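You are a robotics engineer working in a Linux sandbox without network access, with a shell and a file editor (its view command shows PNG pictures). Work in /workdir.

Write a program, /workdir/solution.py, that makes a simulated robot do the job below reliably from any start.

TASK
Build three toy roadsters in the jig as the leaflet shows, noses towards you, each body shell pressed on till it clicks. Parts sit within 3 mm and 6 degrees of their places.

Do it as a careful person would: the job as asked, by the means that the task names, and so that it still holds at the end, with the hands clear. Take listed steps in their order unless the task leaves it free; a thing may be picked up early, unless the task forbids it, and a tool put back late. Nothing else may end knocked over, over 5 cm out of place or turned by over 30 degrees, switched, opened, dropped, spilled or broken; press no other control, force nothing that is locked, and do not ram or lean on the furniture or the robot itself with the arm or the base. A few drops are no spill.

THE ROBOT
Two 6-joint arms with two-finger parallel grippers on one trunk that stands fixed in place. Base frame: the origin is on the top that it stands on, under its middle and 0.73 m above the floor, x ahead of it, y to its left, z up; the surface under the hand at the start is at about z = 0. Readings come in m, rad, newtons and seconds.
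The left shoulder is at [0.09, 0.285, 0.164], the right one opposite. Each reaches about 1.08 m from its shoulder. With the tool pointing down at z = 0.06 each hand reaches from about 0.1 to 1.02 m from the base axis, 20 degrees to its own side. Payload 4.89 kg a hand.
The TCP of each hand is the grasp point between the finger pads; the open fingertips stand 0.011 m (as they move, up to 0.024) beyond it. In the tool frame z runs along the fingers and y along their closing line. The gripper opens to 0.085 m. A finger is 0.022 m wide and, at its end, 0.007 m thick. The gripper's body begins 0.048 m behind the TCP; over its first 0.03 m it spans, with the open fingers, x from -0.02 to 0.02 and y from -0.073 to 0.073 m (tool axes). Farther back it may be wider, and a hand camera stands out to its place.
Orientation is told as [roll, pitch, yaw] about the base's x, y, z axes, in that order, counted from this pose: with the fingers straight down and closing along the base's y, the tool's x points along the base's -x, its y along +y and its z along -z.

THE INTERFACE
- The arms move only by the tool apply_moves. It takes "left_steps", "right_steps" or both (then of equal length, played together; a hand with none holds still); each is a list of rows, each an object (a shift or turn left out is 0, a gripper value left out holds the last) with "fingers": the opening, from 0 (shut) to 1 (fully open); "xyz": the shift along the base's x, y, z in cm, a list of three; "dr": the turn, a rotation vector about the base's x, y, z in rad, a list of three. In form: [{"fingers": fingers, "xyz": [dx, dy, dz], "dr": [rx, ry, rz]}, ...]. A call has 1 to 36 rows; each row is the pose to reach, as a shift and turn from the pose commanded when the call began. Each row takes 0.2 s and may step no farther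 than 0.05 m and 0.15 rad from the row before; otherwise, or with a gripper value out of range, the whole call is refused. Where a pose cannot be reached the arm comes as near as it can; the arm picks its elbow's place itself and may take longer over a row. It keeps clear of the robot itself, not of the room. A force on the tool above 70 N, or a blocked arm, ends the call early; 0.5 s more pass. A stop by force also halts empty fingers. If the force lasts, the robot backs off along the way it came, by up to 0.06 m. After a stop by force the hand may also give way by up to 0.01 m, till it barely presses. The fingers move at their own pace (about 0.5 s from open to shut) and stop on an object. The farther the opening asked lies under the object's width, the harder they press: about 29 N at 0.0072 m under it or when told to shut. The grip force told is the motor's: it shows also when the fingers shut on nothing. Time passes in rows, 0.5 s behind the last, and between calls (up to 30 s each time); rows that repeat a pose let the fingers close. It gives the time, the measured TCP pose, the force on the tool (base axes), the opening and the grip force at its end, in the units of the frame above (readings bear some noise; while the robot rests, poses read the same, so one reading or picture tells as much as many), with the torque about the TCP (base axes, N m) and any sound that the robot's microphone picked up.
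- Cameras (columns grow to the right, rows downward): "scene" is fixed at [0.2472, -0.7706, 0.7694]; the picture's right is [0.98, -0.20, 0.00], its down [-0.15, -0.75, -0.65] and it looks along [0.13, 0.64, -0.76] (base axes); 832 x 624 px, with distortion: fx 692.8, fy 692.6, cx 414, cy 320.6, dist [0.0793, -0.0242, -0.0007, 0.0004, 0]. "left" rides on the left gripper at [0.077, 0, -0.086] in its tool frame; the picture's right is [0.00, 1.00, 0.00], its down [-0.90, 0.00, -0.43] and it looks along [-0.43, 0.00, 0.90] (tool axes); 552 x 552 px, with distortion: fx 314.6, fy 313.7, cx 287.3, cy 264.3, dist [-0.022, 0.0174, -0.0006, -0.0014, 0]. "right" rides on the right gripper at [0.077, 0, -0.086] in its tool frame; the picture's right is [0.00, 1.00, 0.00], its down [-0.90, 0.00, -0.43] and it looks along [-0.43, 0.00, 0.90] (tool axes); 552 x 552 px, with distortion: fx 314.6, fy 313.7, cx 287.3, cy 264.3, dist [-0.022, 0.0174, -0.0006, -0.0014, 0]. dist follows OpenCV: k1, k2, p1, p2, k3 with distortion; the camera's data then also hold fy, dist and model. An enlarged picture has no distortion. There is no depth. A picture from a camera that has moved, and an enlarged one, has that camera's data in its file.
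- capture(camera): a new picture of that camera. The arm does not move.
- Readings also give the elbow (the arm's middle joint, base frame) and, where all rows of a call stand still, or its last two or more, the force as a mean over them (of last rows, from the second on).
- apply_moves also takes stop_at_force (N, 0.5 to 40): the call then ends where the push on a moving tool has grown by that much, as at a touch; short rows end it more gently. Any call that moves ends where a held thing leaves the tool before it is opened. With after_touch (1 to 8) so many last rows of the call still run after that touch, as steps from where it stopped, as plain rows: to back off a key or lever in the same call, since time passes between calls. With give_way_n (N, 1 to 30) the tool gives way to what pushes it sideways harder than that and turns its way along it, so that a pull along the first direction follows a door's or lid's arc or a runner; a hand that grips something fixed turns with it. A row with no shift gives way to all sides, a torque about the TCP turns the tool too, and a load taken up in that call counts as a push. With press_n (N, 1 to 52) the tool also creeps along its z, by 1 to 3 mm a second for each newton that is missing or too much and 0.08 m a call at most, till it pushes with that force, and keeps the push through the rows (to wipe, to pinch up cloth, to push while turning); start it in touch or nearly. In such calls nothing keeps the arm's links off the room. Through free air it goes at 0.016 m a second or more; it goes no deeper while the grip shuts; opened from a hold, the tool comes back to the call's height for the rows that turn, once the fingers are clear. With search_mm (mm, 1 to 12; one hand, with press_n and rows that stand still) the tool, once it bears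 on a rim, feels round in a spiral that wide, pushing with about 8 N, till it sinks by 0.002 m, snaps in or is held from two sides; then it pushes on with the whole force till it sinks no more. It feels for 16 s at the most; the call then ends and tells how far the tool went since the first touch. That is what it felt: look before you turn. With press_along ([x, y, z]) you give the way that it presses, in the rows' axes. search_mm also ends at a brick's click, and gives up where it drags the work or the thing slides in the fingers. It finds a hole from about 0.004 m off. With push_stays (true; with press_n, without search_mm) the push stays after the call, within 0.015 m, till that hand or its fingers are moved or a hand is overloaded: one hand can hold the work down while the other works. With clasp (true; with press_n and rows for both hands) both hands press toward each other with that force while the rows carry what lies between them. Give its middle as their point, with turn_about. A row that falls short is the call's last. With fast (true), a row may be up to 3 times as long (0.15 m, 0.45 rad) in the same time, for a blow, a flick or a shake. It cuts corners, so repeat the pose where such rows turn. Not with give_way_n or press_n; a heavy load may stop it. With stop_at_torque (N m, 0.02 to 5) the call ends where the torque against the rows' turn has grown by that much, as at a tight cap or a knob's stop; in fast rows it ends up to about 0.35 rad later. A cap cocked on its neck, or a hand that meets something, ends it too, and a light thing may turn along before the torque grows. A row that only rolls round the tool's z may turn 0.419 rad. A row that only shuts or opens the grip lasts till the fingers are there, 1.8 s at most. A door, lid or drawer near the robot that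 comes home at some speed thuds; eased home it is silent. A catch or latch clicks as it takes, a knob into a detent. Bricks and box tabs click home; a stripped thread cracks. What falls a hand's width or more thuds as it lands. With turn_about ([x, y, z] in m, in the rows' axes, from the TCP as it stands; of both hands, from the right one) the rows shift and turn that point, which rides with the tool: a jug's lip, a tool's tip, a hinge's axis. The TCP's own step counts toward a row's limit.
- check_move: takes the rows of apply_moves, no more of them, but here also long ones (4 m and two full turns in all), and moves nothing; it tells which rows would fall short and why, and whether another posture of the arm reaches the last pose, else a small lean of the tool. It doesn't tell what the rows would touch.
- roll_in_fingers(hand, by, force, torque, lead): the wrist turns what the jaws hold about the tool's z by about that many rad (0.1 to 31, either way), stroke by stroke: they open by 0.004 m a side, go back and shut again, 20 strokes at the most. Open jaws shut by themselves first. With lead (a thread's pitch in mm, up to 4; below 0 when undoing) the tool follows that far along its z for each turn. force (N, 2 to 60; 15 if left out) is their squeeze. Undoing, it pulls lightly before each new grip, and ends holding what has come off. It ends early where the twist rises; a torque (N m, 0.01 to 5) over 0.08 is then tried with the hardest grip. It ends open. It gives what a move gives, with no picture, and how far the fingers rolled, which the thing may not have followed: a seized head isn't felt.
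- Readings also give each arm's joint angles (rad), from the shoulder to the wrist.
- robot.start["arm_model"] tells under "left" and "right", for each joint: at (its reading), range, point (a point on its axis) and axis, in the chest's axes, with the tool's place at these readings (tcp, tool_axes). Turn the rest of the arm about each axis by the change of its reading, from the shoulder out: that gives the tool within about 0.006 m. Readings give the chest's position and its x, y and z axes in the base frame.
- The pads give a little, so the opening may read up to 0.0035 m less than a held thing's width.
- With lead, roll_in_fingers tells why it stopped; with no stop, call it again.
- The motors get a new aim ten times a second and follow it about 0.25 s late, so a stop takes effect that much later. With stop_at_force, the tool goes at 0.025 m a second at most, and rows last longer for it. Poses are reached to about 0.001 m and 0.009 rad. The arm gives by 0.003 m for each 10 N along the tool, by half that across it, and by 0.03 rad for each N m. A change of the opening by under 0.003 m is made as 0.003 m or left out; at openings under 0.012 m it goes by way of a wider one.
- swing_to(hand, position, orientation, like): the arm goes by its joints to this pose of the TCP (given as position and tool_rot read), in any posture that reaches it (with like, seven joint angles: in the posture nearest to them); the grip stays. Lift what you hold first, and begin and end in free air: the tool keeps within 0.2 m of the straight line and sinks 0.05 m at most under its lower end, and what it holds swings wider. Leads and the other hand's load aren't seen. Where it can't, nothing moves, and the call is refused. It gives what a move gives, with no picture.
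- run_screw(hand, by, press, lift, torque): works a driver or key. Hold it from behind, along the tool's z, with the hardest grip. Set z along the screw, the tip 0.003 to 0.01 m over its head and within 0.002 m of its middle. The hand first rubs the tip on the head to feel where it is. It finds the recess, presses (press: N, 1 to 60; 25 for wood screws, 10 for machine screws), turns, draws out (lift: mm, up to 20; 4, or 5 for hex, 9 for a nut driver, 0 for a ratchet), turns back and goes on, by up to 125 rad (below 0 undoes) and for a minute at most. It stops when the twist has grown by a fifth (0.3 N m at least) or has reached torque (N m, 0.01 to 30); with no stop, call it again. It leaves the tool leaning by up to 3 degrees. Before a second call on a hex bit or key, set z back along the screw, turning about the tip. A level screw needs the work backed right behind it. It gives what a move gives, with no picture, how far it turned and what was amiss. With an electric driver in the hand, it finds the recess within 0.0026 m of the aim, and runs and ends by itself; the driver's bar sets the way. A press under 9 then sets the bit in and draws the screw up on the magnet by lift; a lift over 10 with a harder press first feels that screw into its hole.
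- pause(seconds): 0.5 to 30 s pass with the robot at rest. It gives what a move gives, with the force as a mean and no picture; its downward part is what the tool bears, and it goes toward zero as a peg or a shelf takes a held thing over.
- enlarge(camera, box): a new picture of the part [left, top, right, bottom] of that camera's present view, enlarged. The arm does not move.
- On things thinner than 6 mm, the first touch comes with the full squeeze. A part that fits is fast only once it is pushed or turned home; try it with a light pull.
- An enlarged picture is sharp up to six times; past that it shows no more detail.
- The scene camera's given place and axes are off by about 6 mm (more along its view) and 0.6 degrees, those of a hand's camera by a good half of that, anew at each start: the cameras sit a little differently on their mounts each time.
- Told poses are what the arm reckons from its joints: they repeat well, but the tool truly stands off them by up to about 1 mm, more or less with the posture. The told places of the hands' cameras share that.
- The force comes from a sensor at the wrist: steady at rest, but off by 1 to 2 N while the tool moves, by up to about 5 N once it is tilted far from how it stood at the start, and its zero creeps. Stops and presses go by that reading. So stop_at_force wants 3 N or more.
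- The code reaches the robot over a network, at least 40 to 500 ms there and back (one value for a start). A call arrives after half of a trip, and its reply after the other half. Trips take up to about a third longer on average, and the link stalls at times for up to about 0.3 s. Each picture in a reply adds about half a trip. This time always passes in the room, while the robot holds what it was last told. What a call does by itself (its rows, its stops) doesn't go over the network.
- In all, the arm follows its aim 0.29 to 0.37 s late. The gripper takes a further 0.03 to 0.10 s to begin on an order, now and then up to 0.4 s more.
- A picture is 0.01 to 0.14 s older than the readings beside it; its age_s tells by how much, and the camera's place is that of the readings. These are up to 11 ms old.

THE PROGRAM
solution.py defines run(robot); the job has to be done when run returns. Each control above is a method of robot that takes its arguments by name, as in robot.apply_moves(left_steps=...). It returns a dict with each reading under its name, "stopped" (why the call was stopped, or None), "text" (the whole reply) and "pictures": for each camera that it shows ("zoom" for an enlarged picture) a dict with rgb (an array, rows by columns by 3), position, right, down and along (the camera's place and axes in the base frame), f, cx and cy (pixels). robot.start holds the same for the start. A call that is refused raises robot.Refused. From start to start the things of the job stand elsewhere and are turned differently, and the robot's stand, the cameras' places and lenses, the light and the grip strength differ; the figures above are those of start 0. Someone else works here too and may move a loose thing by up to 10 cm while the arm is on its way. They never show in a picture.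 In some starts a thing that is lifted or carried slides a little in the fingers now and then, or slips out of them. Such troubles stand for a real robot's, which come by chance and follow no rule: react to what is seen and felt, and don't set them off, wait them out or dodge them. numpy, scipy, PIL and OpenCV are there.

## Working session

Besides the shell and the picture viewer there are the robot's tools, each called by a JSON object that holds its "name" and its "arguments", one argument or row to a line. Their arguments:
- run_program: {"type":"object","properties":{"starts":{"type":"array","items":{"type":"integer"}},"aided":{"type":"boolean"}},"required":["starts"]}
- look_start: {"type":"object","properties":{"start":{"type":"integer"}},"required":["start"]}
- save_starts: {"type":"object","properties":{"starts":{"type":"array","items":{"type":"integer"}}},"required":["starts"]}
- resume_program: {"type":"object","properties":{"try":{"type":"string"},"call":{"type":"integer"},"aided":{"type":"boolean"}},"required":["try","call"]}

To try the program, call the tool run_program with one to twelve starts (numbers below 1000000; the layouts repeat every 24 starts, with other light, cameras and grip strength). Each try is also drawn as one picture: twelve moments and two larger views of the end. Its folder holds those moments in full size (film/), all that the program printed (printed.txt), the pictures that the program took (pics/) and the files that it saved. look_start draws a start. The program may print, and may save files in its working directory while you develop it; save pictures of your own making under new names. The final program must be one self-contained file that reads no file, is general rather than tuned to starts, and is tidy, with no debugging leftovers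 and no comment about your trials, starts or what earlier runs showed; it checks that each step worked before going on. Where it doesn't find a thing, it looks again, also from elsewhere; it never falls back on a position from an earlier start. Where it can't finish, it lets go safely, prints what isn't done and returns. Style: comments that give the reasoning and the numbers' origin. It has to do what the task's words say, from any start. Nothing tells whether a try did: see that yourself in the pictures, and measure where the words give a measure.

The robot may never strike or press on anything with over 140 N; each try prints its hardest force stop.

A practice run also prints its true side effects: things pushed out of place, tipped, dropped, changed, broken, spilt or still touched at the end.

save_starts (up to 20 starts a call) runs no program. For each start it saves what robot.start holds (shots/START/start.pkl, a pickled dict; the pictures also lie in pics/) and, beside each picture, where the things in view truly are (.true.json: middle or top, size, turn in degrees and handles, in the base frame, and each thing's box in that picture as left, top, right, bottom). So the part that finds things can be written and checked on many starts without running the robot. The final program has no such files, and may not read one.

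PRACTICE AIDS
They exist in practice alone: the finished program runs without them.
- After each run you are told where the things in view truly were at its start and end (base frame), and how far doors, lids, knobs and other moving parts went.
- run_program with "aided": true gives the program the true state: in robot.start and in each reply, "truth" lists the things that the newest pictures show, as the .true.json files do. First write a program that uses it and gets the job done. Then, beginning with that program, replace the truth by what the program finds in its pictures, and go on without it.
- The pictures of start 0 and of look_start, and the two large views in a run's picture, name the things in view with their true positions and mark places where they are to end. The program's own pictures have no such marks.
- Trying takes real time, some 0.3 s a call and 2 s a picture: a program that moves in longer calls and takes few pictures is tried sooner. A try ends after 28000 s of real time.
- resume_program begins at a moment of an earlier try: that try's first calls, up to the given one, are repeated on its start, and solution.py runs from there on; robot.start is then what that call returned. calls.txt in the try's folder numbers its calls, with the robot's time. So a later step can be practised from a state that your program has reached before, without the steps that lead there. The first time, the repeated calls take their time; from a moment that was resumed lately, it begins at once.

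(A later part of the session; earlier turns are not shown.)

{"name": "run_program", "arguments": {
  "starts": [1,2,3,14,16,20],
  "aided": true
}}

```text
start 1: the program ran to its end; ended at 670 s after 356 calls; force stops 0; side effects: none; picture: runs/011_start1/film.png
truly, at the start (base frame, m): roadster chassis middle [0.227, 0.175, 0.007], turned -94.0 degrees; wheel axle middle [0.354, 0.347, 0.013], turned 3.0 degrees; wheel axle middle [0.356, 0.315, 0.013], turned 3.0 degrees; seat tub middle [0.366, -0.228, 0.013], turned -13.0 degrees; roadster chassis middle [0.215, 0.25, 0.007], turned -94.0 degrees; wheel axle middle [0.358, 0.283, 0.013], turned 3.0 degrees; wheel axle middle [0.36, 0.251, 0.013], turned 3.0 degrees; seat tub middle [0.303, -0.372, 0.013], turned -21.0 degrees; roadster chassis middle [0.24, 0.335, 0.007], turned -114.0 degrees; wheel axle middle [0.361, 0.219, 0.013], turned 3.0 degrees; wheel axle middle [0.363, 0.187, 0.013], turned 3.0 degrees; seat tub middle [0.318, -0.496, 0.013], turned -98.0 degrees; body shell middle [0.119, -0.215, 0.015], turned -88.0 degrees; body shell middle [0.254, -0.263, 0.015], turned -78.0 degrees; body shell middle [0.197, -0.378, 0.015], turned -101.0 degrees; roadster leaflet middle [0.563, -0.296, 0.133], turned -71.0 degrees
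truly, at the end (base frame, m): wheel axle middle [0.249, -0.119, 0.018], turned 89.0 degrees; wheel axle middle [0.249, 0.057, 0.018], turned 88.0 degrees; seat tub middle [0.282, -0.118, 0.03], turned -90.0 degrees; wheel axle middle [0.249, -0.03, 0.018], turned 90.0 degrees; wheel axle middle [0.315, -0.03, 0.018], turned 90.0 degrees; seat tub middle [0.283, 0.058, 0.03], turned -90.0 degrees; roadster chassis middle [0.282, 0.057, 0.021], turned -90.0 degrees; wheel axle middle [0.315, -0.117, 0.018], turned 91.0 degrees; wheel axle middle [0.316, 0.058, 0.018], turned 90.0 degrees; seat tub middle [0.282, -0.03, 0.03], turned -90.0 degrees; body shell middle [0.281, -0.031, 0.031], turned -90.0 degrees; body shell middle [0.281, -0.118, 0.031], turned -89.0 degrees; body shell middle [0.282, 0.057, 0.031], turned -90.0 degrees
.8] None 43.70 
[144 c316 590s] heard  snap 
[145 c316 590s] press  26 [287.4 -117.8 42.3 0.1 10.1 0.6] [-5.3, -2.9, 25.3] snap 43.70 
[146 c319 594s] seated [0.76, 0.57] body shell of roadster 1 [0.9 0.3 -0.8 0.3 -0.5 0.5] jig [-0.2 0.0 0.1 -0.0 0.0 0.0] TRUE [281, -118, 31] y1 t0
[147 c321 599s] grip  left 0.28 [0.0 0.0 0.0] 55.60 [118.9 -214.8 -0.8 0.1 0.2 2.5] 
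[148 c324 604s] locate [0.66] body shell [120.6 -215.4 -0.6 0.2 -0.3 2.1] [1.6 -0.6 0.2 0.1 -0.4 -0.3] TRUE [119, -215, 15] y2 t0
[149 c327 611s] closed  41.30 [-0.1 0.2 -0.1 0.1 -0.0 -0.0] [0.1, -0.2, 0.4] 30.60 
[150 c328 611s] held [0.8] SLID 0.76 [0.1 0.0 0.0 -0.3 -0.2 -0.2] 0.80 [-0.2 -0.1 0.3 -0.5 0.0 -0.2] 41.30 TRUE [119, -215, 15] y2 t0
[151 c331 616s] held [0.79] stayed 0.79 [-0.0 0.1 0.0 0.0 -0.0 0.1] 0.81 [1.1 0.2 -1.0 0.2 -0.5 0.1] 41.30 TRUE [280, -29, 68] y0 t1
[152 c331 616s] over [0.79, 0.0] [1.0 0.8 36.6 0.1 0.1 0.3] jig [-0.2 -0.1 0.4 -0.0 -0.0 -0.0] TRUE [280, -29, 68] y0 t1
[153 c333 623s] touch  [0.6 -0.2 0.3 0.1 0.0 -0.2] [-0.1, 0.2, 1.0] True 43.70 
[154 c334 626s] heard  snap 
[155 c334 626s] press  16 [283.0 -31.5 41.2 0.4 -0.2 -0.6] [-0.8, 4.6, 16.2] snap 43.70 
[156 c337 629s] seated [0.73, 0.7] body shell of roadster 2 [1.8 -0.3 -2.6 -0.2 -1.2 0.0] jig [-0.3 0.0 0.2 0.0 0.0 0.1] TRUE [281, -31, 31] y0 t0
[157 c337 629s] grip  left 0.38 [0.0 0.0 180.0] 55.60 [197.4 -378.5 -1.1 -0.2 -0.0 -11.3] 
[158 c340 636s] locate [0.75] body shell [196.9 -378.1 -1.3 0.1 0.3 -11.5] [-0.5 0.3 -0.2 0.2 0.3 -0.2] TRUE [197, -378, 15] y-11 t0
[159 c343 642s] closed  41.30 [-0.5 0.5 -0.7 0.1 -0.0 0.3] [-0.2, 0.4, 2.4] 30.60 
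[160 c344 642s] held [0.81] SLID 0.73 [-0.2 -0.1 0.1 0.1 -0.1 0.1] 0.81 [0.6 -0.2 0.9 -0.1 -0.5 0.0] 41.30 TRUE [197, -378, 15] y-12 t0
[161 c347 648s] held [0.81] stayed 0.81 [0.0 -0.0 0.0 -0.1 0.2 0.0] 0.81 [0.0 -0.0 0.0 -0.1 0.2 0.0] 41.30 TRUE [281, 58, 67] y0 t0
[162 c347 648s] over [0.81, 0.33] [-1.3 -0.3 36.3 -0.3 0.1 -0.0] jig [0.1 0.4 0.7 0.0 -0.0 0.0] TRUE [281, 58, 67] y0 t0
[163 c349 656s] touch  [0.1 0.1 0.2 -0.3 0.1 -0.0] [-1.1, 0.3, 3.1] False 43.70 
[164 c350 658s] press  16 [282.4 57.0 42.3 0.4 0.3 180.0] [-1.1, 1.5, 14.1] None 43.70 
[165 c351 661s] heard  snap 
[166 c351 661s] press  26 [282.2 56.8 41.2 -0.4 0.2 -180.0] [-6.7, 1.5, 28.3] snap 43.70 
[167 c354 665s] seated [0.77, 0.7] body shell of roadster 3 [-1.5 0.0 -1.4 0.8 0.5 0.0] jig [-0.0 0.1 0.2 0.0 -0.0 -0.0] TRUE [282, 57, 31] y0 t0






























END 670s sim, 1037s real

start 2: the program ran to its end; ended at 649 s after 306 calls; force stops 0; side effects: none; picture: runs/011_start2/film.png
truly, at the start (base frame, m): roadster chassis middle [0.155, 0.148, 0.007], turned -58.0 degrees; wheel axle middle [0.493, 0.326, 0.013], turned -24.0 degrees; wheel axle middle [0.48, 0.297, 0.013], turned -24.0 degrees; seat tub middle [0.355, -0.232, 0.013], turned -9.0 degrees; roadster chassis middle [0.292, 0.188, 0.007], turned -109.0 degrees; wheel axle middle [0.467, 0.267, 0.013], turned -24.0 degrees; wheel axle middle [0.454, 0.238, 0.013], turned -24.0 degrees; seat tub middle [0.354, -0.406, 0.013], turned 18.0 degrees; roadster chassis middle [0.248, 0.329, 0.007], turned -59.0 degrees; wheel axle middle [0.441, 0.209, 0.013], turned -24.0 degrees; wheel axle middle [0.429, 0.18, 0.013], turned -24.0 degrees; seat tub middle [0.279, -0.493, 0.013], turned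 -78.0 degrees; body shell middle [0.234, -0.209, 0.015], turned -89.0 degrees; body shell middle [0.257, -0.294, 0.015], turned -111.0 degrees; body shell middle [0.241, -0.389, 0.015], turned -94.0 degrees; axle rack middle [0.461, 0.253, 0.004], turned -114.0 degrees
truly, at the end (base frame, m): wheel axle middle [0.249, 0.057, 0.018], turned 89.0 degrees; wheel axle middle [0.248, -0.03, 0.018], turned 91.0 degrees; seat tub middle [0.282, 0.057, 0.03], turned -91.0 degrees; wheel axle middle [0.315, -0.03, 0.018], turned 90.0 degrees; wheel axle middle [0.315, -0.118, 0.018], turned 90.0 degrees; seat tub middle [0.281, -0.118, 0.03], turned -90.0 degrees; roadster chassis middle [0.281, 0.058, 0.021], turned -91.0 degrees; wheel axle middle [0.25, -0.118, 0.018], turned 90.0 degrees; wheel axle middle [0.315, 0.057, 0.018], turned 89.0 degrees; seat tub middle [0.281, -0.031, 0.03], turned -90.0 degrees; body shell middle [0.281, -0.118, 0.031], turned -90.0 degrees; body shell middle [0.28, -0.031, 0.031], turned -90.0 degrees; body shell middle [0.281, 0.057, 0.031], turned -90.0 degrees
9.3 -0.1 -0.3 -0.1] [-1.3, -1.5, 24.3] snap 43.70 
[127 c268 560s] seated [0.75, 0.79] body shell of roadster 1 [0.3 0.4 0.1 0.1 0.2 -0.3] jig [0.5 0.2 0.5 -0.0 0.0 0.1] TRUE [281, -118, 31] y0 t0
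[128 c270 566s] grip  left 0.43 [0.0 0.0 0.0] 55.60 [258.1 -294.7 -1.8 0.2 -0.1 -21.3] 
[129 c273 572s] locate [0.71] body shell [259.6 -294.4 -1.6 0.3 -0.6 -21.0] [1.2 0.7 0.2 0.2 -0.4 0.3] TRUE [257, -294, 15] y-21 t0
[130 c276 579s] closed  42.00 [0.2 0.1 0.1 -0.0 0.1 0.2] [0.5, -0.8, 0.5] 20.70 
[131 c277 579s] held [0.82] SLID 0.74 [0.5 -0.1 0.4 -0.3 0.1 -0.2] 0.82 [-0.7 0.2 1.6 0.1 0.6 -0.1] 42.00 TRUE [257, -294, 15] y-21 t0
[132 c280 585s] held [0.87] stayed 0.87 [-0.1 0.0 0.0 0.0 -0.1 0.0] 0.87 [-0.1 0.0 0.0 0.0 -0.1 0.0] 42.00 TRUE [279, -31, 68] y0 t0
[133 c280 585s] over [0.87, 0.0] [0.4 -0.1 36.8 0.1 0.0 -0.0] jig [-0.2 0.0 0.4 0.0 -0.0 0.1] TRUE [279, -31, 68] y0 t0
[134 c282 593s] touch  [-0.0 -0.2 1.7 0.2 0.0 -0.1] [0.5, -0.7, 1.5] True 43.70 
[135 c283 596s] press  16 [280.9 -31.2 41.5 0.0 -0.4 0.3] [0.6, 1.8, 15.6] None 43.70 
[136 c284 599s] heard  snap 
[137 c284 599s] press  26 [281.4 -30.9 39.4 0.1 -0.5 0.3] [-1.6, 4.4, 26.3] snap 43.70 
[138 c287 603s] seated [0.77, 0.7] body shell of roadster 2 [0.6 0.4 -1.4 1.5 -0.3 -0.1] jig [-0.0 -0.0 0.3 0.0 0.0 0.1] TRUE [280, -31, 31] y0 t0
[139 c287 603s] grip  left 0.65 [0.0 0.0 180.0] 55.60 [241.1 -389.9 -0.9 0.2 -0.1 -4.9] 
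[140 c290 611s] locate [0.74] body shell [241.4 -388.4 -1.0 0.2 0.0 -4.4] [0.1 1.5 -0.1 -0.0 0.2 0.5] TRUE [241, -389, 15] y-4 t0
[141 c293 618s] closed  42.00 [0.3 -0.1 -0.1 0.1 0.0 -0.0] [0.2, -0.6, -0.1] 21.40 
[142 c294 618s] held [0.77] stayed 0.77 [-0.4 0.1 0.2 -0.1 0.3 0.1] 0.79 [0.3 -0.1 1.0 -0.3 -0.1 -0.1] 42.00 TRUE [241, -388, 15] y-4 t0
[143 c297 625s] held [0.81] SLID 0.71 [0.2 0.1 0.1 -0.0 -0.1 0.2] 0.81 [1.0 -0.0 0.9 -0.1 -0.3 0.0] 42.00 TRUE [281, 59, 69] y0 t1
[144 c297 625s] over [0.81, 0.32] [0.9 0.4 37.6 -0.4 -0.6 -0.3] jig [0.0 -0.3 0.7 0.0 0.0 0.1] TRUE [281, 59, 69] y0 t1
[145 c299 633s] touch  [0.6 -0.5 0.1 -0.2 -0.2 0.2] [0.4, -0.4, 4.0] False 43.70 
[146 c300 636s] press  16 [281.4 57.2 41.4 0.3 0.0 -179.8] [0.1, 1.4, 16.8] None 43.70 
[147 c301 639s] heard  snap 
[148 c301 639s] press  26 [281.9 57.4 38.8 0.3 0.2 -179.9] [-2.3, 3.9, 25.4] snap 43.70 
[149 c304 643s] seated [0.81, 0.66] body shell of roadster 3 [0.6 -0.0 -1.9 0.3 0.2 0.5] jig [-0.2 -0.2 0.5 0.0 -0.0 -0.0] TRUE [281, 57, 31] y0 t0






























END 649s sim, 1030s real

start 3: the program ran to its end; ended at 558 s after 306 calls; force stops 0; side effects: none; picture: runs/011_start3/film.png
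truly, at the start (base frame, m): roadster chassis middle [0.189, 0.205, 0.007], turned -83.0 degrees; wheel axle middle [0.466, 0.354, 0.013], turned 1.0 degrees; wheel axle middle [0.467, 0.323, 0.013], turned 1.0 degrees; seat tub middle [0.367, -0.194, 0.013], turned 3.0 degrees; roadster chassis middle [0.352, 0.2, 0.007], turned -96.0 degrees; wheel axle middle [0.467, 0.291, 0.013], turned 1.0 degrees; wheel axle middle [0.468, 0.259, 0.013], turned 1.0 degrees; seat tub middle [0.338, -0.355, 0.013], turned -10.0 degrees; roadster chassis middle [0.352, 0.281, 0.007], turned -68.0 degrees; wheel axle middle [0.469, 0.227, 0.013], turned 1.0 degrees; wheel axle middle [0.47, 0.195, 0.013], turned 1.0 degrees; seat tub middle [0.28, -0.445, 0.013], turned -114.0 degrees; body shell middle [0.255, -0.18, 0.015], turned -93.0 degrees; body shell middle [0.248, -0.25, 0.015], turned -85.0 degrees; body shell middle [0.235, -0.328, 0.015], turned -85.0 degrees; roadster leaflet middle [0.549, -0.331, 0.133], turned -103.0 degrees
truly, at the end (base frame, m): roadster chassis middle [0.281, 0.107, 0.021], turned -90.0 degrees; wheel axle middle [0.25, -0.068, 0.018], turned 90.0 degrees; wheel axle middle [0.315, -0.068, 0.018], turned 90.0 degrees; seat tub middle [0.283, 0.02, 0.03], turned -90.0 degrees; roadster chassis middle [0.281, 0.02, 0.021], turned -90.0 degrees; wheel axle middle [0.316, 0.02, 0.018], turned 90.0 degrees; wheel axle middle [0.25, 0.02, 0.018], turned 90.0 degrees; seat tub middle [0.282, -0.067, 0.03], turned -90.0 degrees; roadster chassis middle [0.281, -0.068, 0.021], turned -90.0 degrees; wheel axle middle [0.315, 0.107, 0.018], turned 90.0 degrees; wheel axle middle [0.249, 0.107, 0.018], turned 90.0 degrees; seat tub middle [0.282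, 0.107, 0.03], turned -90.0 degrees; body shell middle [0.281, -0.068, 0.031], turned -90.0 degrees; body shell middle [0.281, 0.02, 0.031], turned -89.0 degrees; body shell middle [0.281, 0.107, 0.031], turned -90.0 degrees
0.1 -249.9 -1.4 0.3 -0.4 5.0] [0.3 -0.2 0.5 -0.0 -0.3 0.0] TRUE [248, -250, 15] y5 t0
[126 c264 468s] closed  41.20 [-0.1 -0.4 0.2 0.0 -0.0 -0.1] [0.4, 0.2, 2.3] 31.40 
[127 c265 468s] held [0.81] stayed 0.81 [-0.0 -0.2 0.4 -0.3 0.0 -0.2] 0.82 [-0.2 -0.2 0.7 -0.3 0.1 -0.2] 41.20 TRUE [248, -251, 15] y5 t0
[128 c268 473s] held [0.79] stayed 0.79 [-0.1 -0.1 0.1 -0.1 -0.1 -0.2] 0.81 [-0.3 -0.1 0.3 -0.1 -0.0 -0.2] 41.20 TRUE [281, 20, 69] y1 t0
[129 c268 473s] over [0.79, 0.0] [0.7 0.3 37.2 0.1 -0.2 0.2] jig [-0.4 -0.4 0.4 -0.0 0.0 -0.1] TRUE [281, 20, 69] y1 t0
[130 c270 480s] touch  [0.6 0.3 -0.5 0.0 -0.3 0.2] [-1.0, 0.4, 5.9] False 43.70 
[131 c271 483s] press  16 [286.5 20.3 42.5 0.5 9.7 0.5] [-1.3, 0.0, 15.0] None 43.70 
[132 c272 486s] heard  snap 
[133 c272 486s] press  26 [286.7 20.4 41.7 0.3 9.6 0.4] [-3.2, -1.6, 25.3] snap 43.70 
[134 c275 490s] seated [0.74, 0.72] body shell of roadster 2 [0.4 0.7 -0.9 1.2 -0.5 0.3] jig [-0.2 -0.1 -0.1 -0.0 0.0 0.0] TRUE [281, 20, 31] y1 t0
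[135 c277 494s] grip  left 0.69 [0.0 0.0 0.0] 55.60 [236.0 -329.0 -1.5 -0.6 -0.2 4.0] 
[136 c280 500s] locate [0.07] body shell [243.8 -340.9 -1.5 -0.5 -0.2 10.4] [7.0 -12.5 -0.1 0.0 -0.1 6.4] TRUE [240, -391, 15] y10 t0
TROUBLE body shell of roadster 3 the body shell is not where it was seen
[137 c285 510s] survey  hell0.70 
[138 c287 517s] grip  left 1.11 [0.0 0.0 180.0] 55.60 [240.4 -391.1 -1.4 0.1 -0.2 9.5] 
[139 c290 523s] locate [0.74] body shell [240.3 -390.3 -1.0 0.1 0.2 10.1] [0.0 0.9 0.4 0.1 0.4 0.6] TRUE [240, -391, 15] y10 t0
[140 c293 530s] closed  41.60 [0.3 -0.0 -0.1 0.1 0.1 -0.0] [0.4, -0.4, -0.4] 26.80 
[141 c294 530s] held [0.79] SLID 0.74 [-0.1 -0.0 0.2 -0.2 0.3 0.1] 0.79 [0.9 -0.0 1.2 -0.2 -0.1 0.1] 41.60 TRUE [240, -390, 15] y11 t0
[142 c297 536s] held [0.82] stayed 0.82 [0.1 0.1 0.0 0.0 -0.0 0.1] 0.82 [0.1 0.1 0.0 0.0 -0.0 0.1] 41.60 TRUE [281, 108, 67] y0 t0
[143 c297 536s] over [0.82, 0.73] [0.2 0.1 36.1 -0.1 0.2 0.2] jig [0.3 0.0 0.6 0.0 -0.0 0.0] TRUE [281, 108, 67] y0 t0
[144 c299 544s] touch  [0.3 -0.2 0.3 -0.2 0.2 0.2] [0.2, 0.9, 3.5] False 43.70 
[145 c300 546s] press  16 [281.4 107.1 41.6 -0.2 0.2 -179.8] [1.4, 2.3, 13.7] None 43.70 
[146 c301 549s] heard  snap 
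[147 c301 549s] press  26 [281.6 107.2 40.6 -0.0 0.4 -179.8] [-1.5, 4.4, 28.0] snap 43.70 
[148 c304 553s] seated [0.79, 0.69] body shell of roadster 3 [0.8 0.1 -1.7 0.6 0.5 0.6] jig [0.1 -0.0 0.4 0.0 -0.0 -0.0] TRUE [281, 107, 31] y0 t0






























END 558s sim, 921s real

start 14: the program ran to its end; ended at 543 s after 293 calls; force stops 0; side effects: none; picture: runs/011_start14/film.png
truly, at the start (base frame, m): roadster chassis middle [0.239, 0.163, 0.007], turned -82.0 degrees; wheel axle middle [0.397, 0.324, 0.013], turned -7.0 degrees; wheel axle middle [0.394, 0.292, 0.013], turned -7.0 degrees; seat tub middle [0.378, -0.226, 0.013], turned 13.0 degrees; roadster chassis middle [0.231, 0.233, 0.007], turned -102.0 degrees; wheel axle middle [0.39, 0.26, 0.013], turned -7.0 degrees; wheel axle middle [0.386, 0.228, 0.013], turned -7.0 degrees; seat tub middle [0.383, -0.376, 0.013], turned -10.0 degrees; roadster chassis middle [0.267, 0.355, 0.007], turned -119.0 degrees; wheel axle middle [0.382, 0.197, 0.013], turned -7.0 degrees; wheel axle middle [0.379, 0.165, 0.013], turned -7.0 degrees; seat tub middle [0.223, -0.493, 0.013], turned -70.0 degrees; body shell middle [0.245, -0.218, 0.015], turned -99.0 degrees; body shell middle [0.266, -0.306, 0.015], turned -92.0 degrees; body shell middle [0.262, -0.392, 0.015], turned -96.0 degrees; roadster leaflet middle [0.582, -0.329, 0.133], turned -74.0 degrees
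truly, at the end (base frame, m): wheel axle middle [0.249, -0.118, 0.018], turned 90.0 degrees; wheel axle middle [0.315, -0.118, 0.018], turned 90.0 degrees; seat tub middle [0.282, -0.029, 0.03], turned -90.0 degrees; wheel axle middle [0.249, -0.029, 0.018], turned 90.0 degrees; wheel axle middle [0.315, 0.057, 0.018], turned 90.0 degrees; seat tub middle [0.283, -0.118, 0.03], turned -90.0 degrees; roadster chassis middle [0.281, 0.058, 0.021], turned -90.0 degrees; wheel axle middle [0.315, -0.03, 0.018], turned 89.0 degrees; wheel axle middle [0.249, 0.057, 0.018], turned 90.0 degrees; seat tub middle [0.281, 0.057, 0.03], turned -90.0 degrees; body shell middle [0.281, -0.118, 0.031], turned -90.0 degrees; body shell middle [0.281, -0.03, 0.031], turned -90.0 degrees; body shell middle [0.281, 0.058, 0.031], turned -90.0 degrees
 43.50 
[121 c253 464s] heard  snap 
[122 c253 464s] press  26 [282.5 -118.5 40.8 0.2 -0.7 0.1] [-2.3, -2.2, 24.1] snap 43.50 
[123 c256 468s] seated [0.72, 0.84] body shell of roadster 1 [1.1 -0.0 -1.5 -0.5 -0.9 0.2] jig [-0.1 -0.0 0.2 -0.0 0.0 0.0] TRUE [281, -118, 31] y0 t0
[124 c256 468s] grip  right -0.07 [0.0 10.0 0.0] 55.60 [266.9 -307.0 -1.5 -0.2 -0.1 -2.1] 
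[125 c259 472s] locate [0.74] body shell [267.0 -306.1 -0.5 -0.0 -0.3 -1.8] [0.0 0.9 1.0 0.1 -0.2 0.3] TRUE [266, -306, 15] y-2 t0
[126 c262 478s] closed  41.60 [-0.1 -0.4 -0.2 0.2 0.1 0.2] [0.6, 0.3, -0.8] 22.90 
[127 c263 478s] held [0.81] stayed 0.81 [-0.2 -0.3 0.3 0.1 -0.1 -0.6] 0.84 [-0.5 -0.2 0.9 0.3 0.2 -0.6] 41.60 TRUE [266, -306, 15] y-2 t1
[128 c266 484s] held [0.84] stayed 0.84 [-0.0 0.0 0.1 0.2 -0.1 -0.1] 0.85 [-0.1 0.1 0.2 0.3 0.0 -0.0] 41.60 TRUE [280, -29, 68] y0 t1
[129 c266 484s] over [0.84, 0.0] [0.0 0.2 36.7 -0.0 0.0 0.3] jig [-0.1 -0.0 0.3 -0.0 0.0 -0.1] TRUE [280, -29, 68] y0 t1
[130 c268 491s] touch  [0.3 0.2 0.6 0.0 -0.0 0.3] [0.1, -1.4, 0.0] True 43.50 
[131 c269 494s] heard  snap 
[132 c269 494s] press  16 [286.5 -30.2 42.5 -0.6 10.2 0.6] [-0.1, -3.9, 14.2] snap 43.50 
[133 c272 498s] seated [0.77, 0.57] body shell of roadster 2 [0.7 0.4 -0.7 0.8 -0.6 0.3] jig [-0.1 0.0 0.2 0.0 0.0 0.0] TRUE [281, -30, 31] y0 t0
[134 c274 503s] grip  left 0.60 [0.0 0.0 0.0] 55.60 [262.3 -392.6 -0.6 -0.0 -0.0 -5.7] 
[135 c277 509s] locate [0.73] body shell [265.0 -391.0 -1.4 -0.0 -0.6 -5.2] [2.5 1.8 -0.8 0.0 -0.6 0.5] TRUE [262, -392, 15] y-6 t0
[136 c280 515s] closed  41.60 [0.2 -0.2 -0.3 -0.1 0.1 0.2] [-0.4, 0.2, 0.7] 23.00 
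[137 c281 515s] held [0.81] SLID 0.75 [0.6 0.4 0.6 0.2 0.0 0.1] 0.81 [-1.0 0.4 2.3 0.0 0.7 0.2] 41.60 TRUE [263, -391, 15] y-5 t0
[138 c284 522s] held [0.82] stayed 0.82 [0.0 -0.1 -0.0 -0.3 -0.1 0.1] 0.83 [0.1 -0.1 -0.2 -0.3 -0.2 0.1] 41.60 TRUE [280, 57, 68] y0 t0
[139 c284 522s] over [0.82, 0.0] [0.5 -1.3 37.2 -0.4 -0.2 0.0] jig [-0.2 -0.1 0.5 0.0 0.0 -0.1] TRUE [280, 57, 68] y0 t0
[140 c286 529s] touch  [0.5 -0.3 0.6 -0.1 -0.0 -0.1] [-0.4, 0.4, 5.7] False 43.50 
[141 c287 532s] press  16 [282.3 57.5 40.8 0.1 -0.7 -0.1] [-1.0, 3.1, 16.7] None 43.50 
[142 c288 535s] heard  snap 
[143 c288 535s] press  26 [282.4 57.7 39.7 0.2 -0.7 -0.1] [-3.0, 4.5, 25.0] snap 43.50 
[144 c291 538s] seated [0.74, 0.66] body shell of roadster 3 [2.2 -0.1 -2.9 -0.1 -1.8 0.3] jig [-0.2 0.1 0.3 0.0 0.0 -0.2] TRUE [281, 58, 31] y0 t0






























END 543s sim, 904s real

start 16: the program ran to its end; ended at 616 s after 311 calls; force stops 0; side effects: none; picture: runs/011_start16/film.png
truly, at the start (base frame, m): roadster chassis middle [0.209, 0.152, 0.007], turned -74.0 degrees; wheel axle middle [0.391, 0.333, 0.013], turned -10.0 degrees; wheel axle middle [0.386, 0.302, 0.013], turned -10.0 degrees; seat tub middle [0.37, -0.241, 0.013], turned -3.0 degrees; roadster chassis middle [0.239, 0.22, 0.007], turned -89.0 degrees; wheel axle middle [0.381, 0.27, 0.013], turned -10.0 degrees; wheel axle middle [0.375, 0.239, 0.013], turned -10.0 degrees; seat tub middle [0.359, -0.339, 0.013], turned -5.0 degrees; roadster chassis middle [0.152, 0.324, 0.007], turned -90.0 degrees; wheel axle middle [0.37, 0.207, 0.013], turned -10.0 degrees; wheel axle middle [0.365, 0.176, 0.013], turned -10.0 degrees; seat tub middle [0.332, -0.48, 0.013], turned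 -64.0 degrees; body shell middle [0.27, -0.212, 0.015], turned -87.0 degrees; body shell middle [0.247, -0.296, 0.015], turned -89.0 degrees; body shell middle [0.189, -0.39, 0.015], turned -92.0 degrees; roadster leaflet middle [0.547, -0.337, 0.133], turned -94.0 degrees
truly, at the end (base frame, m): wheel axle middle [0.25, -0.027, 0.019], turned 87.0 degrees; wheel axle middle [0.315, 0.056, 0.018], turned 89.0 degrees; seat tub middle [0.282, 0.057, 0.03], turned -91.0 degrees; wheel axle middle [0.315, -0.119, 0.018], turned 90.0 degrees; wheel axle middle [0.249, -0.118, 0.018], turned 90.0 degrees; seat tub middle [0.282, -0.118, 0.03], turned -90.0 degrees; roadster chassis middle [0.281, 0.058, 0.021], turned -91.0 degrees; wheel axle middle [0.315, -0.029, 0.019], turned 88.0 degrees; wheel axle middle [0.249, 0.059, 0.018], turned 90.0 degrees; seat tub middle [0.282, -0.028, 0.031], turned -93.0 degrees; body shell middle [0.281, -0.118, 0.031], turned -90.0 degrees; body shell middle [0.281, -0.028, 0.031], turned -93.0 degrees; body shell middle [0.281, 0.058, 0.031], turned -90.0 degrees
[0.78, 0.8] body shell of roadster 2 [0.5 0.2 -1.1 1.4 -0.4 -0.1] jig [-0.0 -0.0 0.2 -0.0 0.0 -0.0] TRUE [281, -31, 31] y0 t0
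[140 c284 563s] grip  left 1.47 [0.0 0.0 180.0] 55.60 [188.7 -390.7 -0.3 0.1 0.0 -2.2] 
  check: left hand would fall short: row 25, 26, 27 (row 25: the arm would meet the other arm; short by 0.022 m and 0.0 rad; no clear posture reaches the last pose from 
  check: left hand would fall short: row 27, 28, 29 (row 27: the arm would meet the other arm; short by 0.022 m and 0.0 rad; no clear posture reaches the last pose from 
  check: left hand would fall short: row 21, 22 (row 21: the arm would meet the other arm; short by 0.022 m and 0.0 rad; no clear posture reaches the last pose from here
  check: left hand would fall short: row 29, 30, 31 (row 29: the arm would meet the other arm; short by 0.022 m and 0.0 rad; no clear posture reaches the last pose from 
  check: left hand would fall short: row 32, 33, 34 (row 32: the arm would meet the other arm; short by 0.022 m and 0.0 rad; no clear posture reaches the last pose from 
[141 c289 563s] grip  left 2.60 [18.8 -0.0 179.0] 55.60 [188.7 -390.7 -0.3 0.1 0.0 -2.2] 
[142 c292 572s] locate [0.81] body shell [189.1 -390.4 0.2 0.0 0.1 -2.1] [0.4 0.4 0.5 -0.1 0.1 0.0] TRUE [189, -390, 15] y-2 t0
[143 c295 580s] closed  41.50 [0.4 0.1 -0.4 0.0 0.2 -0.1] [0.0, 1.2, 2.8] 24.20 
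[144 c296 580s] held [0.83] stayed 0.83 [0.3 -0.1 0.0 -0.0 0.0 -0.2] 0.83 [0.5 -0.1 0.2 -0.0 -0.1 -0.1] 41.50 TRUE [189, -390, 15] y-2 t0
[145 c299 588s] held [0.85] SLID 0.15 [0.3 -0.2 -0.3 0.1 -0.7 -0.1] 0.85 [5.2 0.1 -1.1 0.4 -26.6 0.4] 41.50 TRUE [280, 57, 66] y1 t26
[146 c299 588s] over [0.85, 0.61] [5.8 -0.0 37.4 0.5 -26.2 0.7] jig [-0.3 -0.2 0.2 0.0 -0.0 -0.0] TRUE [280, 57, 66] y1 t26
[147 c302 592s] held [0.86] stayed 0.86 [-0.0 0.0 -0.0 0.1 0.1 0.0] 0.87 [-0.0 0.0 -0.0 0.2 0.0 0.0] 41.50 TRUE [280, 58, 65] y0 t0
[148 c302 592s] over [0.86, 0.63] [0.0 -0.0 35.1 0.5 -0.0 -0.2] jig [-0.3 0.0 -0.0 -0.0 -0.0 0.1] TRUE [280, 58, 65] y0 t0
[149 c304 600s] touch  [0.3 -0.2 1.3 0.1 0.2 -0.2] [0.8, 0.9, 3.7] True 43.70 
[150 c305 603s] press  16 [295.0 57.6 43.3 59.4 0.6 169.4] [0.4, 1.1, 15.7] None 43.70 
[151 c306 606s] heard  snap 
[152 c306 606s] press  26 [295.1 57.7 42.3 59.6 0.5 169.3] [-1.6, 1.8, 25.8] snap 43.70 
[153 c309 610s] seated [0.66, 0.82] body shell of roadster 3 [1.1 0.1 0.2 0.2 0.2 -0.0] jig [-0.1 0.1 -0.1 0.0 -0.0 -0.0] TRUE [281, 58, 31] y0 t0






























END 616s sim, 980s real

start 20: the program ran to its end; ended at 538 s after 525 calls; force stops 0; side effects: none; picture: runs/011_start20/film.png
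truly, at the start (base frame, m): roadster chassis middle [0.17, 0.242, 0.007], turned -83.0 degrees; wheel axle middle [0.447, 0.33, 0.013], turned 17.0 degrees; wheel axle middle [0.456, 0.299, 0.013], turned 17.0 degrees; seat tub middle [0.375, -0.112, 0.013], turned -22.0 degrees; roadster chassis middle [0.301, 0.329, 0.007], turned -67.0 degrees; wheel axle middle [0.465, 0.269, 0.013], turned 17.0 degrees; wheel axle middle [0.475, 0.238, 0.013], turned 17.0 degrees; seat tub middle [0.36, -0.273, 0.013], turned 15.0 degrees; roadster chassis middle [0.272, 0.436, 0.007], turned -113.0 degrees; wheel axle middle [0.484, 0.207, 0.013], turned 17.0 degrees; wheel axle middle [0.493, 0.177, 0.013], turned 17.0 degrees; seat tub middle [0.118, -0.301, 0.013], turned -123.0 degrees; body shell middle [0.234, -0.112, 0.015], turned -92.0 degrees; body shell middle [0.231, -0.203, 0.015], turned -87.0 degrees; body shell middle [0.233, -0.279, 0.015], turned -92.0 degrees; roadster leaflet middle [0.539, -0.282, 0.133], turned -83.0 degrees
truly, at the end (base frame, m): roadster chassis middle [0.279, 0.07, 0.022], turned -90.0 degrees; wheel axle middle [0.247, 0.07, 0.019], turned 90.0 degrees; wheel axle middle [0.315, 0.157, 0.018], turned 90.0 degrees; seat tub middle [0.281, 0.07, 0.031], turned -90.0 degrees; roadster chassis middle [0.281, -0.018, 0.021], turned -90.0 degrees; wheel axle middle [0.249, 0.158, 0.018], turned 90.0 degrees; wheel axle middle [0.313, 0.07, 0.018], turned 90.0 degrees; seat tub middle [0.281, -0.017, 0.03], turned -90.0 degrees; roadster chassis middle [0.281, 0.158, 0.021], turned -90.0 degrees; wheel axle middle [0.314, -0.018, 0.018], turned 90.0 degrees; wheel axle middle [0.248, -0.018, 0.018], turned 90.0 degrees; seat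 tub middle [0.118, -0.301, 0.013], turned -123.0 degrees; body shell middle [0.234, -0.112, 0.015], turned -92.0 degrees; body shell middle [0.231, -0.203, 0.015], turned -87.0 degrees; body shell middle [0.233, -0.279, 0.015], turned -92.0 degrees; axle rack middle [0.47, 0.253, 0.004], turned -73.0 degrees
by 0.026 m and 0.035 rad; no clear posture reaches the last 
  check: left hand would fall short: row 20, 21, 22, 23, 24, 25, 26, 27 (row 20: the arm would meet the other arm; short by 0.015 m and 0.017 rad; no clear posture reach
[183 c514 531s] grip  left 4.68 [-46.6 0.0 173.9] 39.00 [118.8 -301.6 -0.2 -0.1 -0.1 -32.3] 
  check: left hand would fall short: row 18, 19, 20, 21, 22 (row 18: the arm would meet the other arm; short by 0.032 m and 0.262 rad; no clear posture reaches the last 
  check: left hand would fall short: row 16, 17, 18, 19, 20, 21, 22, 23 (row 16: the arm would meet the other arm; short by 0.005 m and 0.035 rad; no clear posture reach
  check: left hand would fall short: row 17, 18, 19, 20, 21, 22, 23, 24, 25, 26, 27 (row 17: the arm would meet the other arm; short by 0.007 m and 0.052 rad; no clear p
[184 c517 531s] grip  left 4.94 [0.0 -25.0 0.0] 39.00 [118.8 -301.6 -0.2 -0.1 -0.1 -32.3] 
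  check: left hand would fall short: row 20, 21, 22, 23, 24, 25 (row 20: the arm would meet the other arm; short by 0.009 m and 0.017 rad; no clear posture reaches the l
  check: left hand would fall short: row 19, 20, 21, 22, 23, 24, 25, 26, 27 (row 19: the arm would meet the other arm; short by 0.031 m and 0.035 rad; no clear posture r
  check: left hand would fall short: row 24, 25, 26, 27, 28, 29, 30, 31, 32, 33, 34 (row 24: the arm would meet the other arm; short by 0.025 m and 0.017 rad; no clear p
[185 c520 531s] grip  left 5.86 [0.0 42.0 0.0] 39.00 [118.8 -301.6 -0.2 -0.1 -0.1 -32.3] 
  check: left hand would fall short: row 21, 22, 23, 24, 25 (row 21: the arm would meet the other arm; short by 0.022 m and 0.017 rad; no clear posture reaches the last 
  check: left hand would fall short: row 23, 24, 25, 26, 27 (row 23: the arm would meet the other arm; short by 0.023 m and 0.017 rad; no clear posture reaches the last 
  check: left hand would fall short: row 30, 31, 32, 33, 34 (row 30: the arm would meet the other arm; short by 0.023 m and 0.0 rad; no clear posture reaches the last po
  check: left hand would fall short: row 23, 24, 25, 26, 27 (row 23: the arm would meet the other arm; short by 0.023 m and 0.052 rad; no clear posture reaches the last 
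  check: left hand would fall short: row 22, 23, 24, 25, 26, 27 (row 22: the arm would meet the other arm; short by 0.038 m and 0.0 rad; no clear posture reaches the las
TROUBLE seat tub of roadster 3 no seat tub is to be found within reach






























END 531s sim, 993s real
```

```bash
cd /workdir; for s in 1 2 3 14 16 20; do echo "== $s"; grep -E -A1 'TROUBLE|\] stop|laid' runs/011_start$s/printed.txt | grep -v '^--' | cut -c1-210; done; grep -h 'held.*SLID' runs/011_*/printed.txt | awk '$7<0.6' | cut -c1-170
```

```text
== 1
[37 c94 197s] stop  right stopped in row 5 (right hand): the held thing left the tool; the commanded pose is now the measured one 28.10 [241.3 333.1 82.6 -0.5 -0.2 -23.6] 
TROUBLE chassis of roadster 3 the chassis slipped out of the fingers
[38 c99 206s] survey  hell0.79 hell0.78 hell0.77  tub0.74 axle0.70 axle0.69 axle0.69  tub0.68 axle0.67 axle0.66 axle0.66  tub0.65 ssis0.53 
TROUBLE chassis of roadster 3 the fingers did not get hold of the chassis as planned
[42 c113 244s] survey  hell0.79 hell0.78 hell0.77  tub0.74 axle0.70 axle0.69  tub0.68 axle0.67 axle0.67 axle0.67 axle0.66  tub0.65 ssis0.60 
[48 c129 274s] stop  right stopped in row 9 (right hand): the held thing left the tool; the commanded pose is now the measured one 28.10 [209.5 254.5 85.1 17.8 -2.5 163.0] 
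TROUBLE chassis of roadster 3 the chassis slipped out of the fingers
[49 c134 284s] survey  hell0.79 hell0.78 hell0.77  tub0.74 axle0.73 axle0.73 axle0.73 axle0.72 axle0.71  tub0.68 axle0.67  tub0.65 ssis0.57 
[54 c145 313s] stop  right stopped in row 13 (right hand): the held thing left the tool; the commanded pose is now the measured one 27.60 [267.2 100.0 83.2 -0.1 0.1 -4.4] 
TROUBLE chassis of roadster 3 the chassis slipped out of the fingers
[55 c150 321s] survey  hell0.79 hell0.78 hell0.77  tub0.74 axle0.71  tub0.68 axle0.68 axle0.67  tub0.65 axle0.65 axle0.64 axle0.60 ssis0.57 
== 2
TROUBLE chassis of roadster 3 the fingers did not get hold of the chassis as planned
[36 c95 221s] survey  hell0.79 hell0.78 axle0.78 axle0.76 axle0.74 axle0.72 axle0.71 axle0.70 hell0.67  tub0.67  tub0.65  tub0.58 ssis0.56 
== 3
TROUBLE body shell of roadster 3 the body shell is not where it was seen
[137 c285 510s] survey  hell0.70 
== 14
== 16
== 20
TROUBLE seat tub of roadster 3 no seat tub is to be found within reach

[40 c101 219s] held [0.82] SLID 0.47 [0.4 -0.1 0.0 0.1 0.4 0.3] 0.82 [2.1 -0.0 -2.1 -0.1 -14.5 0.1] 36.00 TRUE [281, 58, 33] y0 t14
[132 c274 539s] held [0.89] SLID 0.49 [-0.1 -0.3 0.1 0.1 0.9 -0.2] 0.89 [-1.3 0.3 3.0 0.4 1.1 0.3] 41.50 TRUE [247, -296, 15] y2 t0
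[145 c299 588s] held [0.85] SLID 0.15 [0.3 -0.2 -0.3 0.1 -0.7 -0.1] 0.85 [5.2 0.1 -1.1 0.4 -26.6 0.4] 41.50 TRUE [280, 57, 66] y1 t26
```

```bash
cd /workdir; python3 - <<'E'
import re,glob,numpy as np
np.set_printoptions(suppress=True,precision=2,linewidth=200)
S={}
for f in sorted(glob.glob('runs/011_*/printed.txt')):
    k=None
    for l in open(f):
        m=re.search(r'\] locate \[(.*?)\] (chassis|wheel|seat|body)',l)
        if m: k=m[2]; S.setdefault((k,'locate'),[]).append([float(m[1])])
        m=re.search(r'\] touch +\[(.*?)\]',l)
        if m: S.setdefault((k,'touch'),[]).append(list(map(float,m[1].split())))
        m=re.search(r'\] held \[(.*?)\]',l)
        if m: S.setdefault((k,'held'),[]).append([float(m[1])])
        m=re.search(r'\] seated \[(.*?),.*?\].*?\[(.*?)\]',l)
        if m: S.setdefault((k,'seated'),[]).append([float(m[1])]+list(map(float,m[2].split())))
for k in sorted(S,key=lambda k:k[::-1]):
    a=np.array(S[k]); 
    if a.shape[1]==1: print(k,len(a),np.sort(a[:,0])[:8],np.median(a))
    else: print(k,len(a),'min',a.min(0),'mean',a.mean(0),'max',a.max(0))
    if k[1]=='touch': print('   z',np.sort(a[:,2]))
E
grep -E 'touch|seated' runs/011_start20/printed.txt | head -8 | cut -c1-170
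```

```text
('body', 'held') 31 [0.77 0.78 0.79 0.79 0.79 0.8  0.8  0.81] 0.82
('chassis', 'held') 40 [0.73 0.74 0.75 0.75 0.75 0.75 0.75 0.75] 0.79
('seat', 'held') 34 [0.8  0.8  0.82 0.82 0.83 0.83 0.83 0.83] 0.84
('wheel', 'held') 72 [0.74 0.75 0.75 0.77 0.78 0.78 0.78 0.78] 0.83
('body', 'locate') 16 [0.07 0.66 0.7  0.7  0.71 0.73 0.74 0.74] 0.74
('chassis', 'locate') 24 [0.65 0.69 0.71 0.71 0.73 0.73 0.73 0.74] 0.755
('seat', 'locate') 17 [0.78 0.79 0.79 0.8  0.8  0.8  0.8  0.8 ] 0.8
('wheel', 'locate') 36 [0.76 0.76 0.77 0.78 0.78 0.79 0.79 0.79] 0.8
('body', 'seated') 15 min [ 0.66 -1.5  -0.3  -2.9  -0.5  -1.8  -0.5 ] mean [ 0.75  0.72  0.24 -1.14  0.49 -0.29  0.12] max [0.81 2.2  1.   0.2  1.5  0.5  0.6 ]
('chassis', 'seated') 18 min [ 0.68 -0.6  -0.8  -0.6  -1.6  -0.6  -0.2 ] mean [ 0.75  0.33 -0.14 -0.04 -0.34 -0.02  0.02] max [0.81 0.9  0.4  0.7  0.2  0.6  0.4 ]
('seat', 'seated') 17 min [ 0.72 -0.8  -0.3  -0.5  -0.8  -0.2  -0.6 ] mean [0.77 0.05 0.19 0.48 0.04 0.19 0.04] max [0.86 0.7  0.7  1.3  0.6  0.7  0.4 ]
('wheel', 'seated') 36 min [ 0.68 -0.7  -0.9  -1.6  -0.8   0.   -0.7 ] mean [ 0.78 -0.06 -0.05  0.19 -0.06  0.   -0.06] max [0.83 0.9  0.7  2.6  0.6  0.   0.5 ]
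('body', 'touch') 15 min [-0.3 -0.5 -0.5 -0.3 -0.3 -0.3] mean [ 0.39  0.05  0.59 -0.04 -0.02  0.  ] max [0.9 0.5 1.7 0.2 0.2 0.3]
   z [-0.5  0.1  0.2  0.3  0.3  0.3  0.6  0.6  0.6  0.7  0.7  0.7  1.3  1.3  1.7]
('chassis', 'touch') 18 min [-0.4 -0.5 -0.4 -0.2 -0.3 -0.3] mean [ 0.32 -0.05  0.08 -0.02  0.02  0.01] max [0.8 0.5 0.8 0.2 0.5 0.2]
   z [-0.4 -0.4 -0.2 -0.2 -0.1 -0.   0.   0.   0.   0.1  0.1  0.2  0.3  0.3  0.3  0.3  0.4  0.8]
('seat', 'touch') 17 min [-0.3 -0.7 -0.5 -0.2 -0.2 -0.2] mean [ 0.19  0.06  0.06 -0.04  0.09 -0.02] max [0.6 0.5 1.1 0.2 0.4 0.2]
   z [-0.5 -0.5 -0.1 -0.1 -0.1 -0.1 -0.1 -0.1 -0.  -0.   0.   0.1  0.1  0.1  0.5  0.8  1.1]
('wheel', 'touch') 36 min [-0.4 -1.1  0.5 -0.2 -0.3 -0.2] mean [ 0.19 -0.04  1.12 -0.03  0.04  0.04] max [0.9 0.4 2.6 0.2 0.3 0.3]
   z [0.5 0.6 0.6 0.7 0.8 0.8 0.8 0.9 0.9 0.9 1.  1.  1.  1.  1.  1.  1.  1.  1.1 1.1 1.1 1.2 1.2 1.2 1.2 1.2 1.3 1.3 1.3 1.4 1.4 1.5 1.5 1.5 1.6 2.6]
[23 c63 141s] touch  [0.5 0.3 -0.2 -0.1 -0.1 -0.2] [1.3, -0.9, 3.7] False 36.00 
[24 c66 144s] seated [0.79, 0.84] chassis of roadster 1 [0.3 0.2 0.2 0.1 0.3 -0.2] jig [-0.2 0.2 0.2 -0.0 0.0 0.1] TRUE [281, -18, 21] y0 t0
[31 c80 167s] touch  [-0.3 -0.3 0.1 0.0 0.4 0.0] [-0.5, -0.9, 5.1] False 36.00 
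[32 c83 170s] seated [0.74, 0.84] chassis of roadster 2 [-0.6 0.1 0.7 -0.3 0.6 -0.0] jig [0.2 0.2 -0.1 0.0 0.0 0.0] TRUE [280, 70, 22] y0 t1
[39 c95 187s] touch  [0.5 0.1 0.0 0.2 0.0 -0.3] [2.5, 0.1, 4.0] False 36.00 
[40 c98 190s] seated [0.77, 0.8] chassis of roadster 3 [0.5 -0.0 -0.1 -0.1 -0.2 -0.2] jig [0.1 0.4 0.0 -0.0 0.0 -0.0] TRUE [281, 158, 21] y0 t0
[47 c112 213s] touch  [0.2 -0.2 1.6 -0.1 0.2 -0.0] [3.8, -0.4, 0.5] False 45.50 
[48 c115 215s] seated [0.81, 0.89] wheel axle of roadster 1 [0.1 -0.3 -0.1 -0.1 -0.0 -0.1] jig [-0.4 -0.0 0.1 -0.0 0.0 0.1] TRUE [314, -18, 18] y-180 t15
```

```bash
cd /workdir; grep -E '^\[(3[3-9]|4[0-9]|5[0-9]|60) ' runs/011_start1/printed.txt | grep -v survey | cut -c1-175; grep -E '^\[(3[3-9]|4[0-3]) ' runs/011_start2/printed.txt | grep -v survey | cut -c1-175;  grep -B6 -h '^\[40 c101 219s\] held' runs/011_*/printed.txt | grep -v check| cut -c1-175; python3 w/off.py 011_start1 36 47 53 59
```

```text
[33 c85 184s] grip  right 0.39 [0.0 0.0 0.0] 48.00 [241.6 333.9 -0.9 -0.1 0.0 -24.1] 
[34 c88 188s] locate [0.74] chassis [241.0 333.6 -0.2 -0.4 -0.0 -23.7] [-0.4 -0.6 0.7 -0.2 -0.1 0.4] TRUE [240, 335, 7] y-24 t0
[35 c91 195s] closed  36.00 [-0.1 0.3 -0.2 -0.2 -0.0 -0.1] [0.5, -0.8, 0.6] 41.70 
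[36 c92 195s] held [0.75] stayed 0.75 [0.3 -0.1 0.1 -0.1 -0.1 0.2] 0.75 [0.3 -0.1 0.2 -0.1 -0.1 0.2] 36.00 TRUE [240, 335, 7] y-24 t0
[37 c94 197s] stop  right stopped in row 5 (right hand): the held thing left the tool; the commanded pose is now the measured one 28.10 [241.3 333.1 82.6 -0.5 -0.2 -23.6] 
[39 c101 221s] grip  right 1.03 [0.0 0.0 0.0] 48.00 [241.3 331.5 0.1 0.2 0.0 -25.3] 
[40 c104 227s] locate [0.75] chassis [240.3 331.7 0.1 -0.1 0.1 -24.8] [-1.0 -0.2 -0.1 -0.4 -0.1 0.5] TRUE [239, 333, 7] y-25 t0
[41 c107 232s] closed  28.10 [0.1 0.0 0.1 -0.2 -0.2 0.2] [0.3, 0.2, 0.1] 0.10 
[43 c115 259s] grip  right 2.44 [0.0 0.0 180.0] 48.00 [169.9 350.4 -0.7 0.1 0.0 -24.8] 
[44 c120 259s] grip  right 3.41 [18.8 -0.0 179.0] 48.00 [169.9 350.4 -0.7 0.1 0.0 -24.8] 
[45 c123 265s] locate [0.75] chassis [168.8 350.5 -0.3 0.1 0.4 -24.2] [-1.0 -0.3 0.4 -0.1 0.3 0.5] TRUE [168, 351, 7] y-24 t0
[46 c126 272s] closed  36.00 [0.1 -0.1 -0.6 0.1 -0.1 0.0] [-0.3, -0.3, 0.6] 40.90 
[47 c127 272s] held [0.82] stayed 0.82 [-0.1 0.1 0.2 -0.0 -0.1 0.1] 0.83 [-0.0 0.1 0.3 0.0 -0.2 0.1] 36.00 TRUE [168, 352, 7] y-24 t0
[48 c129 274s] stop  right stopped in row 9 (right hand): the held thing left the tool; the commanded pose is now the measured one 28.10 [209.5 254.5 85.1 17.8 -2.5 163.0] 
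[50 c136 297s] grip  right 1.08 [0.0 0.0 0.0] 48.00 [202.4 293.6 -0.8 -0.1 0.1 -25.5] 
[51 c139 303s] locate [0.77] chassis [202.0 293.8 -0.1 -0.4 -0.0 -25.0] [-0.4 0.0 0.7 -0.3 -0.1 0.4] TRUE [201, 295, 7] y-25 t0
[52 c142 310s] closed  36.00 [-0.6 0.1 -0.6 0.1 -0.1 -0.1] [-0.4, -1.0, 2.5] 41.20 
[53 c143 310s] held [0.75] stayed 0.75 [0.2 -0.1 -0.1 0.1 -0.0 -0.0] 0.74 [0.5 -0.1 -0.5 0.1 -0.3 -0.0] 36.00 TRUE [201, 295, 7] y-25 t0
[54 c145 313s] stop  right stopped in row 13 (right hand): the held thing left the tool; the commanded pose is now the measured one 27.60 [267.2 100.0 83.2 -0.1 0.1 -4.4] 
[56 c150 321s] grip  left -0.41 [0.0 0.0 0.0] 48.00 [250.1 144.7 -0.8 -0.1 0.2 -16.6] 
[57 c153 335s] locate [0.75] chassis [250.1 144.7 -0.1 -0.5 -0.2 -16.7] [-0.0 0.1 0.7 -0.4 -0.4 -0.1] TRUE [248, 146, 7] y-16 t0
[58 c156 341s] closed  36.00 [0.3 -0.4 -0.6 0.0 -0.1 -0.1] [-0.3, -0.1, 0.6] 41.10 
[59 c157 341s] held [0.73] stayed 0.73 [0.0 0.1 -0.0 0.1 -0.2 -0.0] 0.73 [-0.0 0.1 0.1 0.1 -0.1 -0.0] 36.00 TRUE [248, 145, 7] y-16 t0
[60 c160 345s] held [0.75] stayed 0.75 [0.0 0.1 0.0 0.2 0.1 -0.0] 0.76 [-0.0 0.1 0.1 0.2 0.1 -0.0] 36.00 TRUE [279, 57, 34] y1 t1
[33 c83 195s] grip  right 1.08 [0.0 0.0 0.0] 48.00 [247.7 328.8 -0.1 -0.0 -0.1 30.8] 
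[34 c86 201s] locate [0.76] chassis [248.8 329.0 -0.4 -0.0 -0.3 30.7] [1.0 -0.4 -0.3 -0.0 -0.1 -0.1] TRUE [248, 329, 7] y31 t0
[35 c89 208s] closed  28.10 [0.3 0.2 -0.2 -0.1 0.1 -0.1] [0.2, 0.4, 0.1] 0.00 
[37 c97 237s] grip  right 1.12 [0.0 0.0 0.0] 48.00 [252.8 411.2 -1.1 0.1 -0.0 32.1] 
[38 c100 244s] locate [0.69] chassis [253.4 411.2 -0.6 0.0 -0.2 31.9] [0.5 -0.3 0.5 -0.1 -0.2 -0.2] TRUE [253, 411, 7] y32 t0
[39 c103 251s] closed  36.00 [-0.2 0.4 -0.2 0.0 0.1 -0.1] [-0.3, 0.6, 0.3] 28.30 
[40 c104 251s] held [0.76] stayed 0.76 [0.4 -0.0 0.1 -0.2 -0.2 -0.2] 0.77 [0.5 -0.0 0.1 -0.2 -0.3 -0.2] 36.00 TRUE [252, 411, 7] y32 t0
[41 c107 258s] held [0.78] stayed 0.78 [0.1 -0.0 -0.2 0.1 -0.1 0.0] 0.78 [0.2 0.0 -0.3 0.1 -0.1 0.0] 36.00 TRUE [280, 58, 34] y0 t1
[42 c107 258s] over [0.78, 0.91] [0.2 0.2 13.1 -0.1 -0.0 0.1] jig [-0.1 0.3 0.1 0.0 0.0 0.0] TRUE [280, 58, 34] y0 t1
[43 c109 262s] touch  [-0.3 0.4 0.8 -0.1 -0.0 0.0] [0.0, -0.5, 1.8] True 36.00 
[36 c91 199s] grip  right 3.46 [0.0 20.0 0.0] 48.00 [152.9 324.0 -0.7 0.1 0.3 -0.1] 
[37 c94 206s] locate [0.77] chassis [152.3 324.3 -0.7 0.2 0.4 0.0] [-0.7 0.3 -0.0 0.1 0.1 0.1] TRUE [152, 324, 7] y0 t0
[38 c97 213s] closed  36.00 [0.2 0.5 -0.9 0.2 -0.1 -0.0] [-0.1, 0.2, 0.3] 40.40 
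[39 c98 213s] held [0.8] stayed 0.80 [0.0 0.2 0.0 0.1 0.2 0.0] 0.81 [0.0 0.2 0.1 0.2 0.3 0.1] 36.00 TRUE [151, 325, 7] y0 t0
[40 c101 219s] held [0.82] SLID 0.47 [0.4 -0.1 0.0 0.1 0.4 0.3] 0.82 [2.1 -0.0 -2.1 -0.1 -14.5 0.1] 36.00 TRUE [281, 58, 33] y0 t14
```

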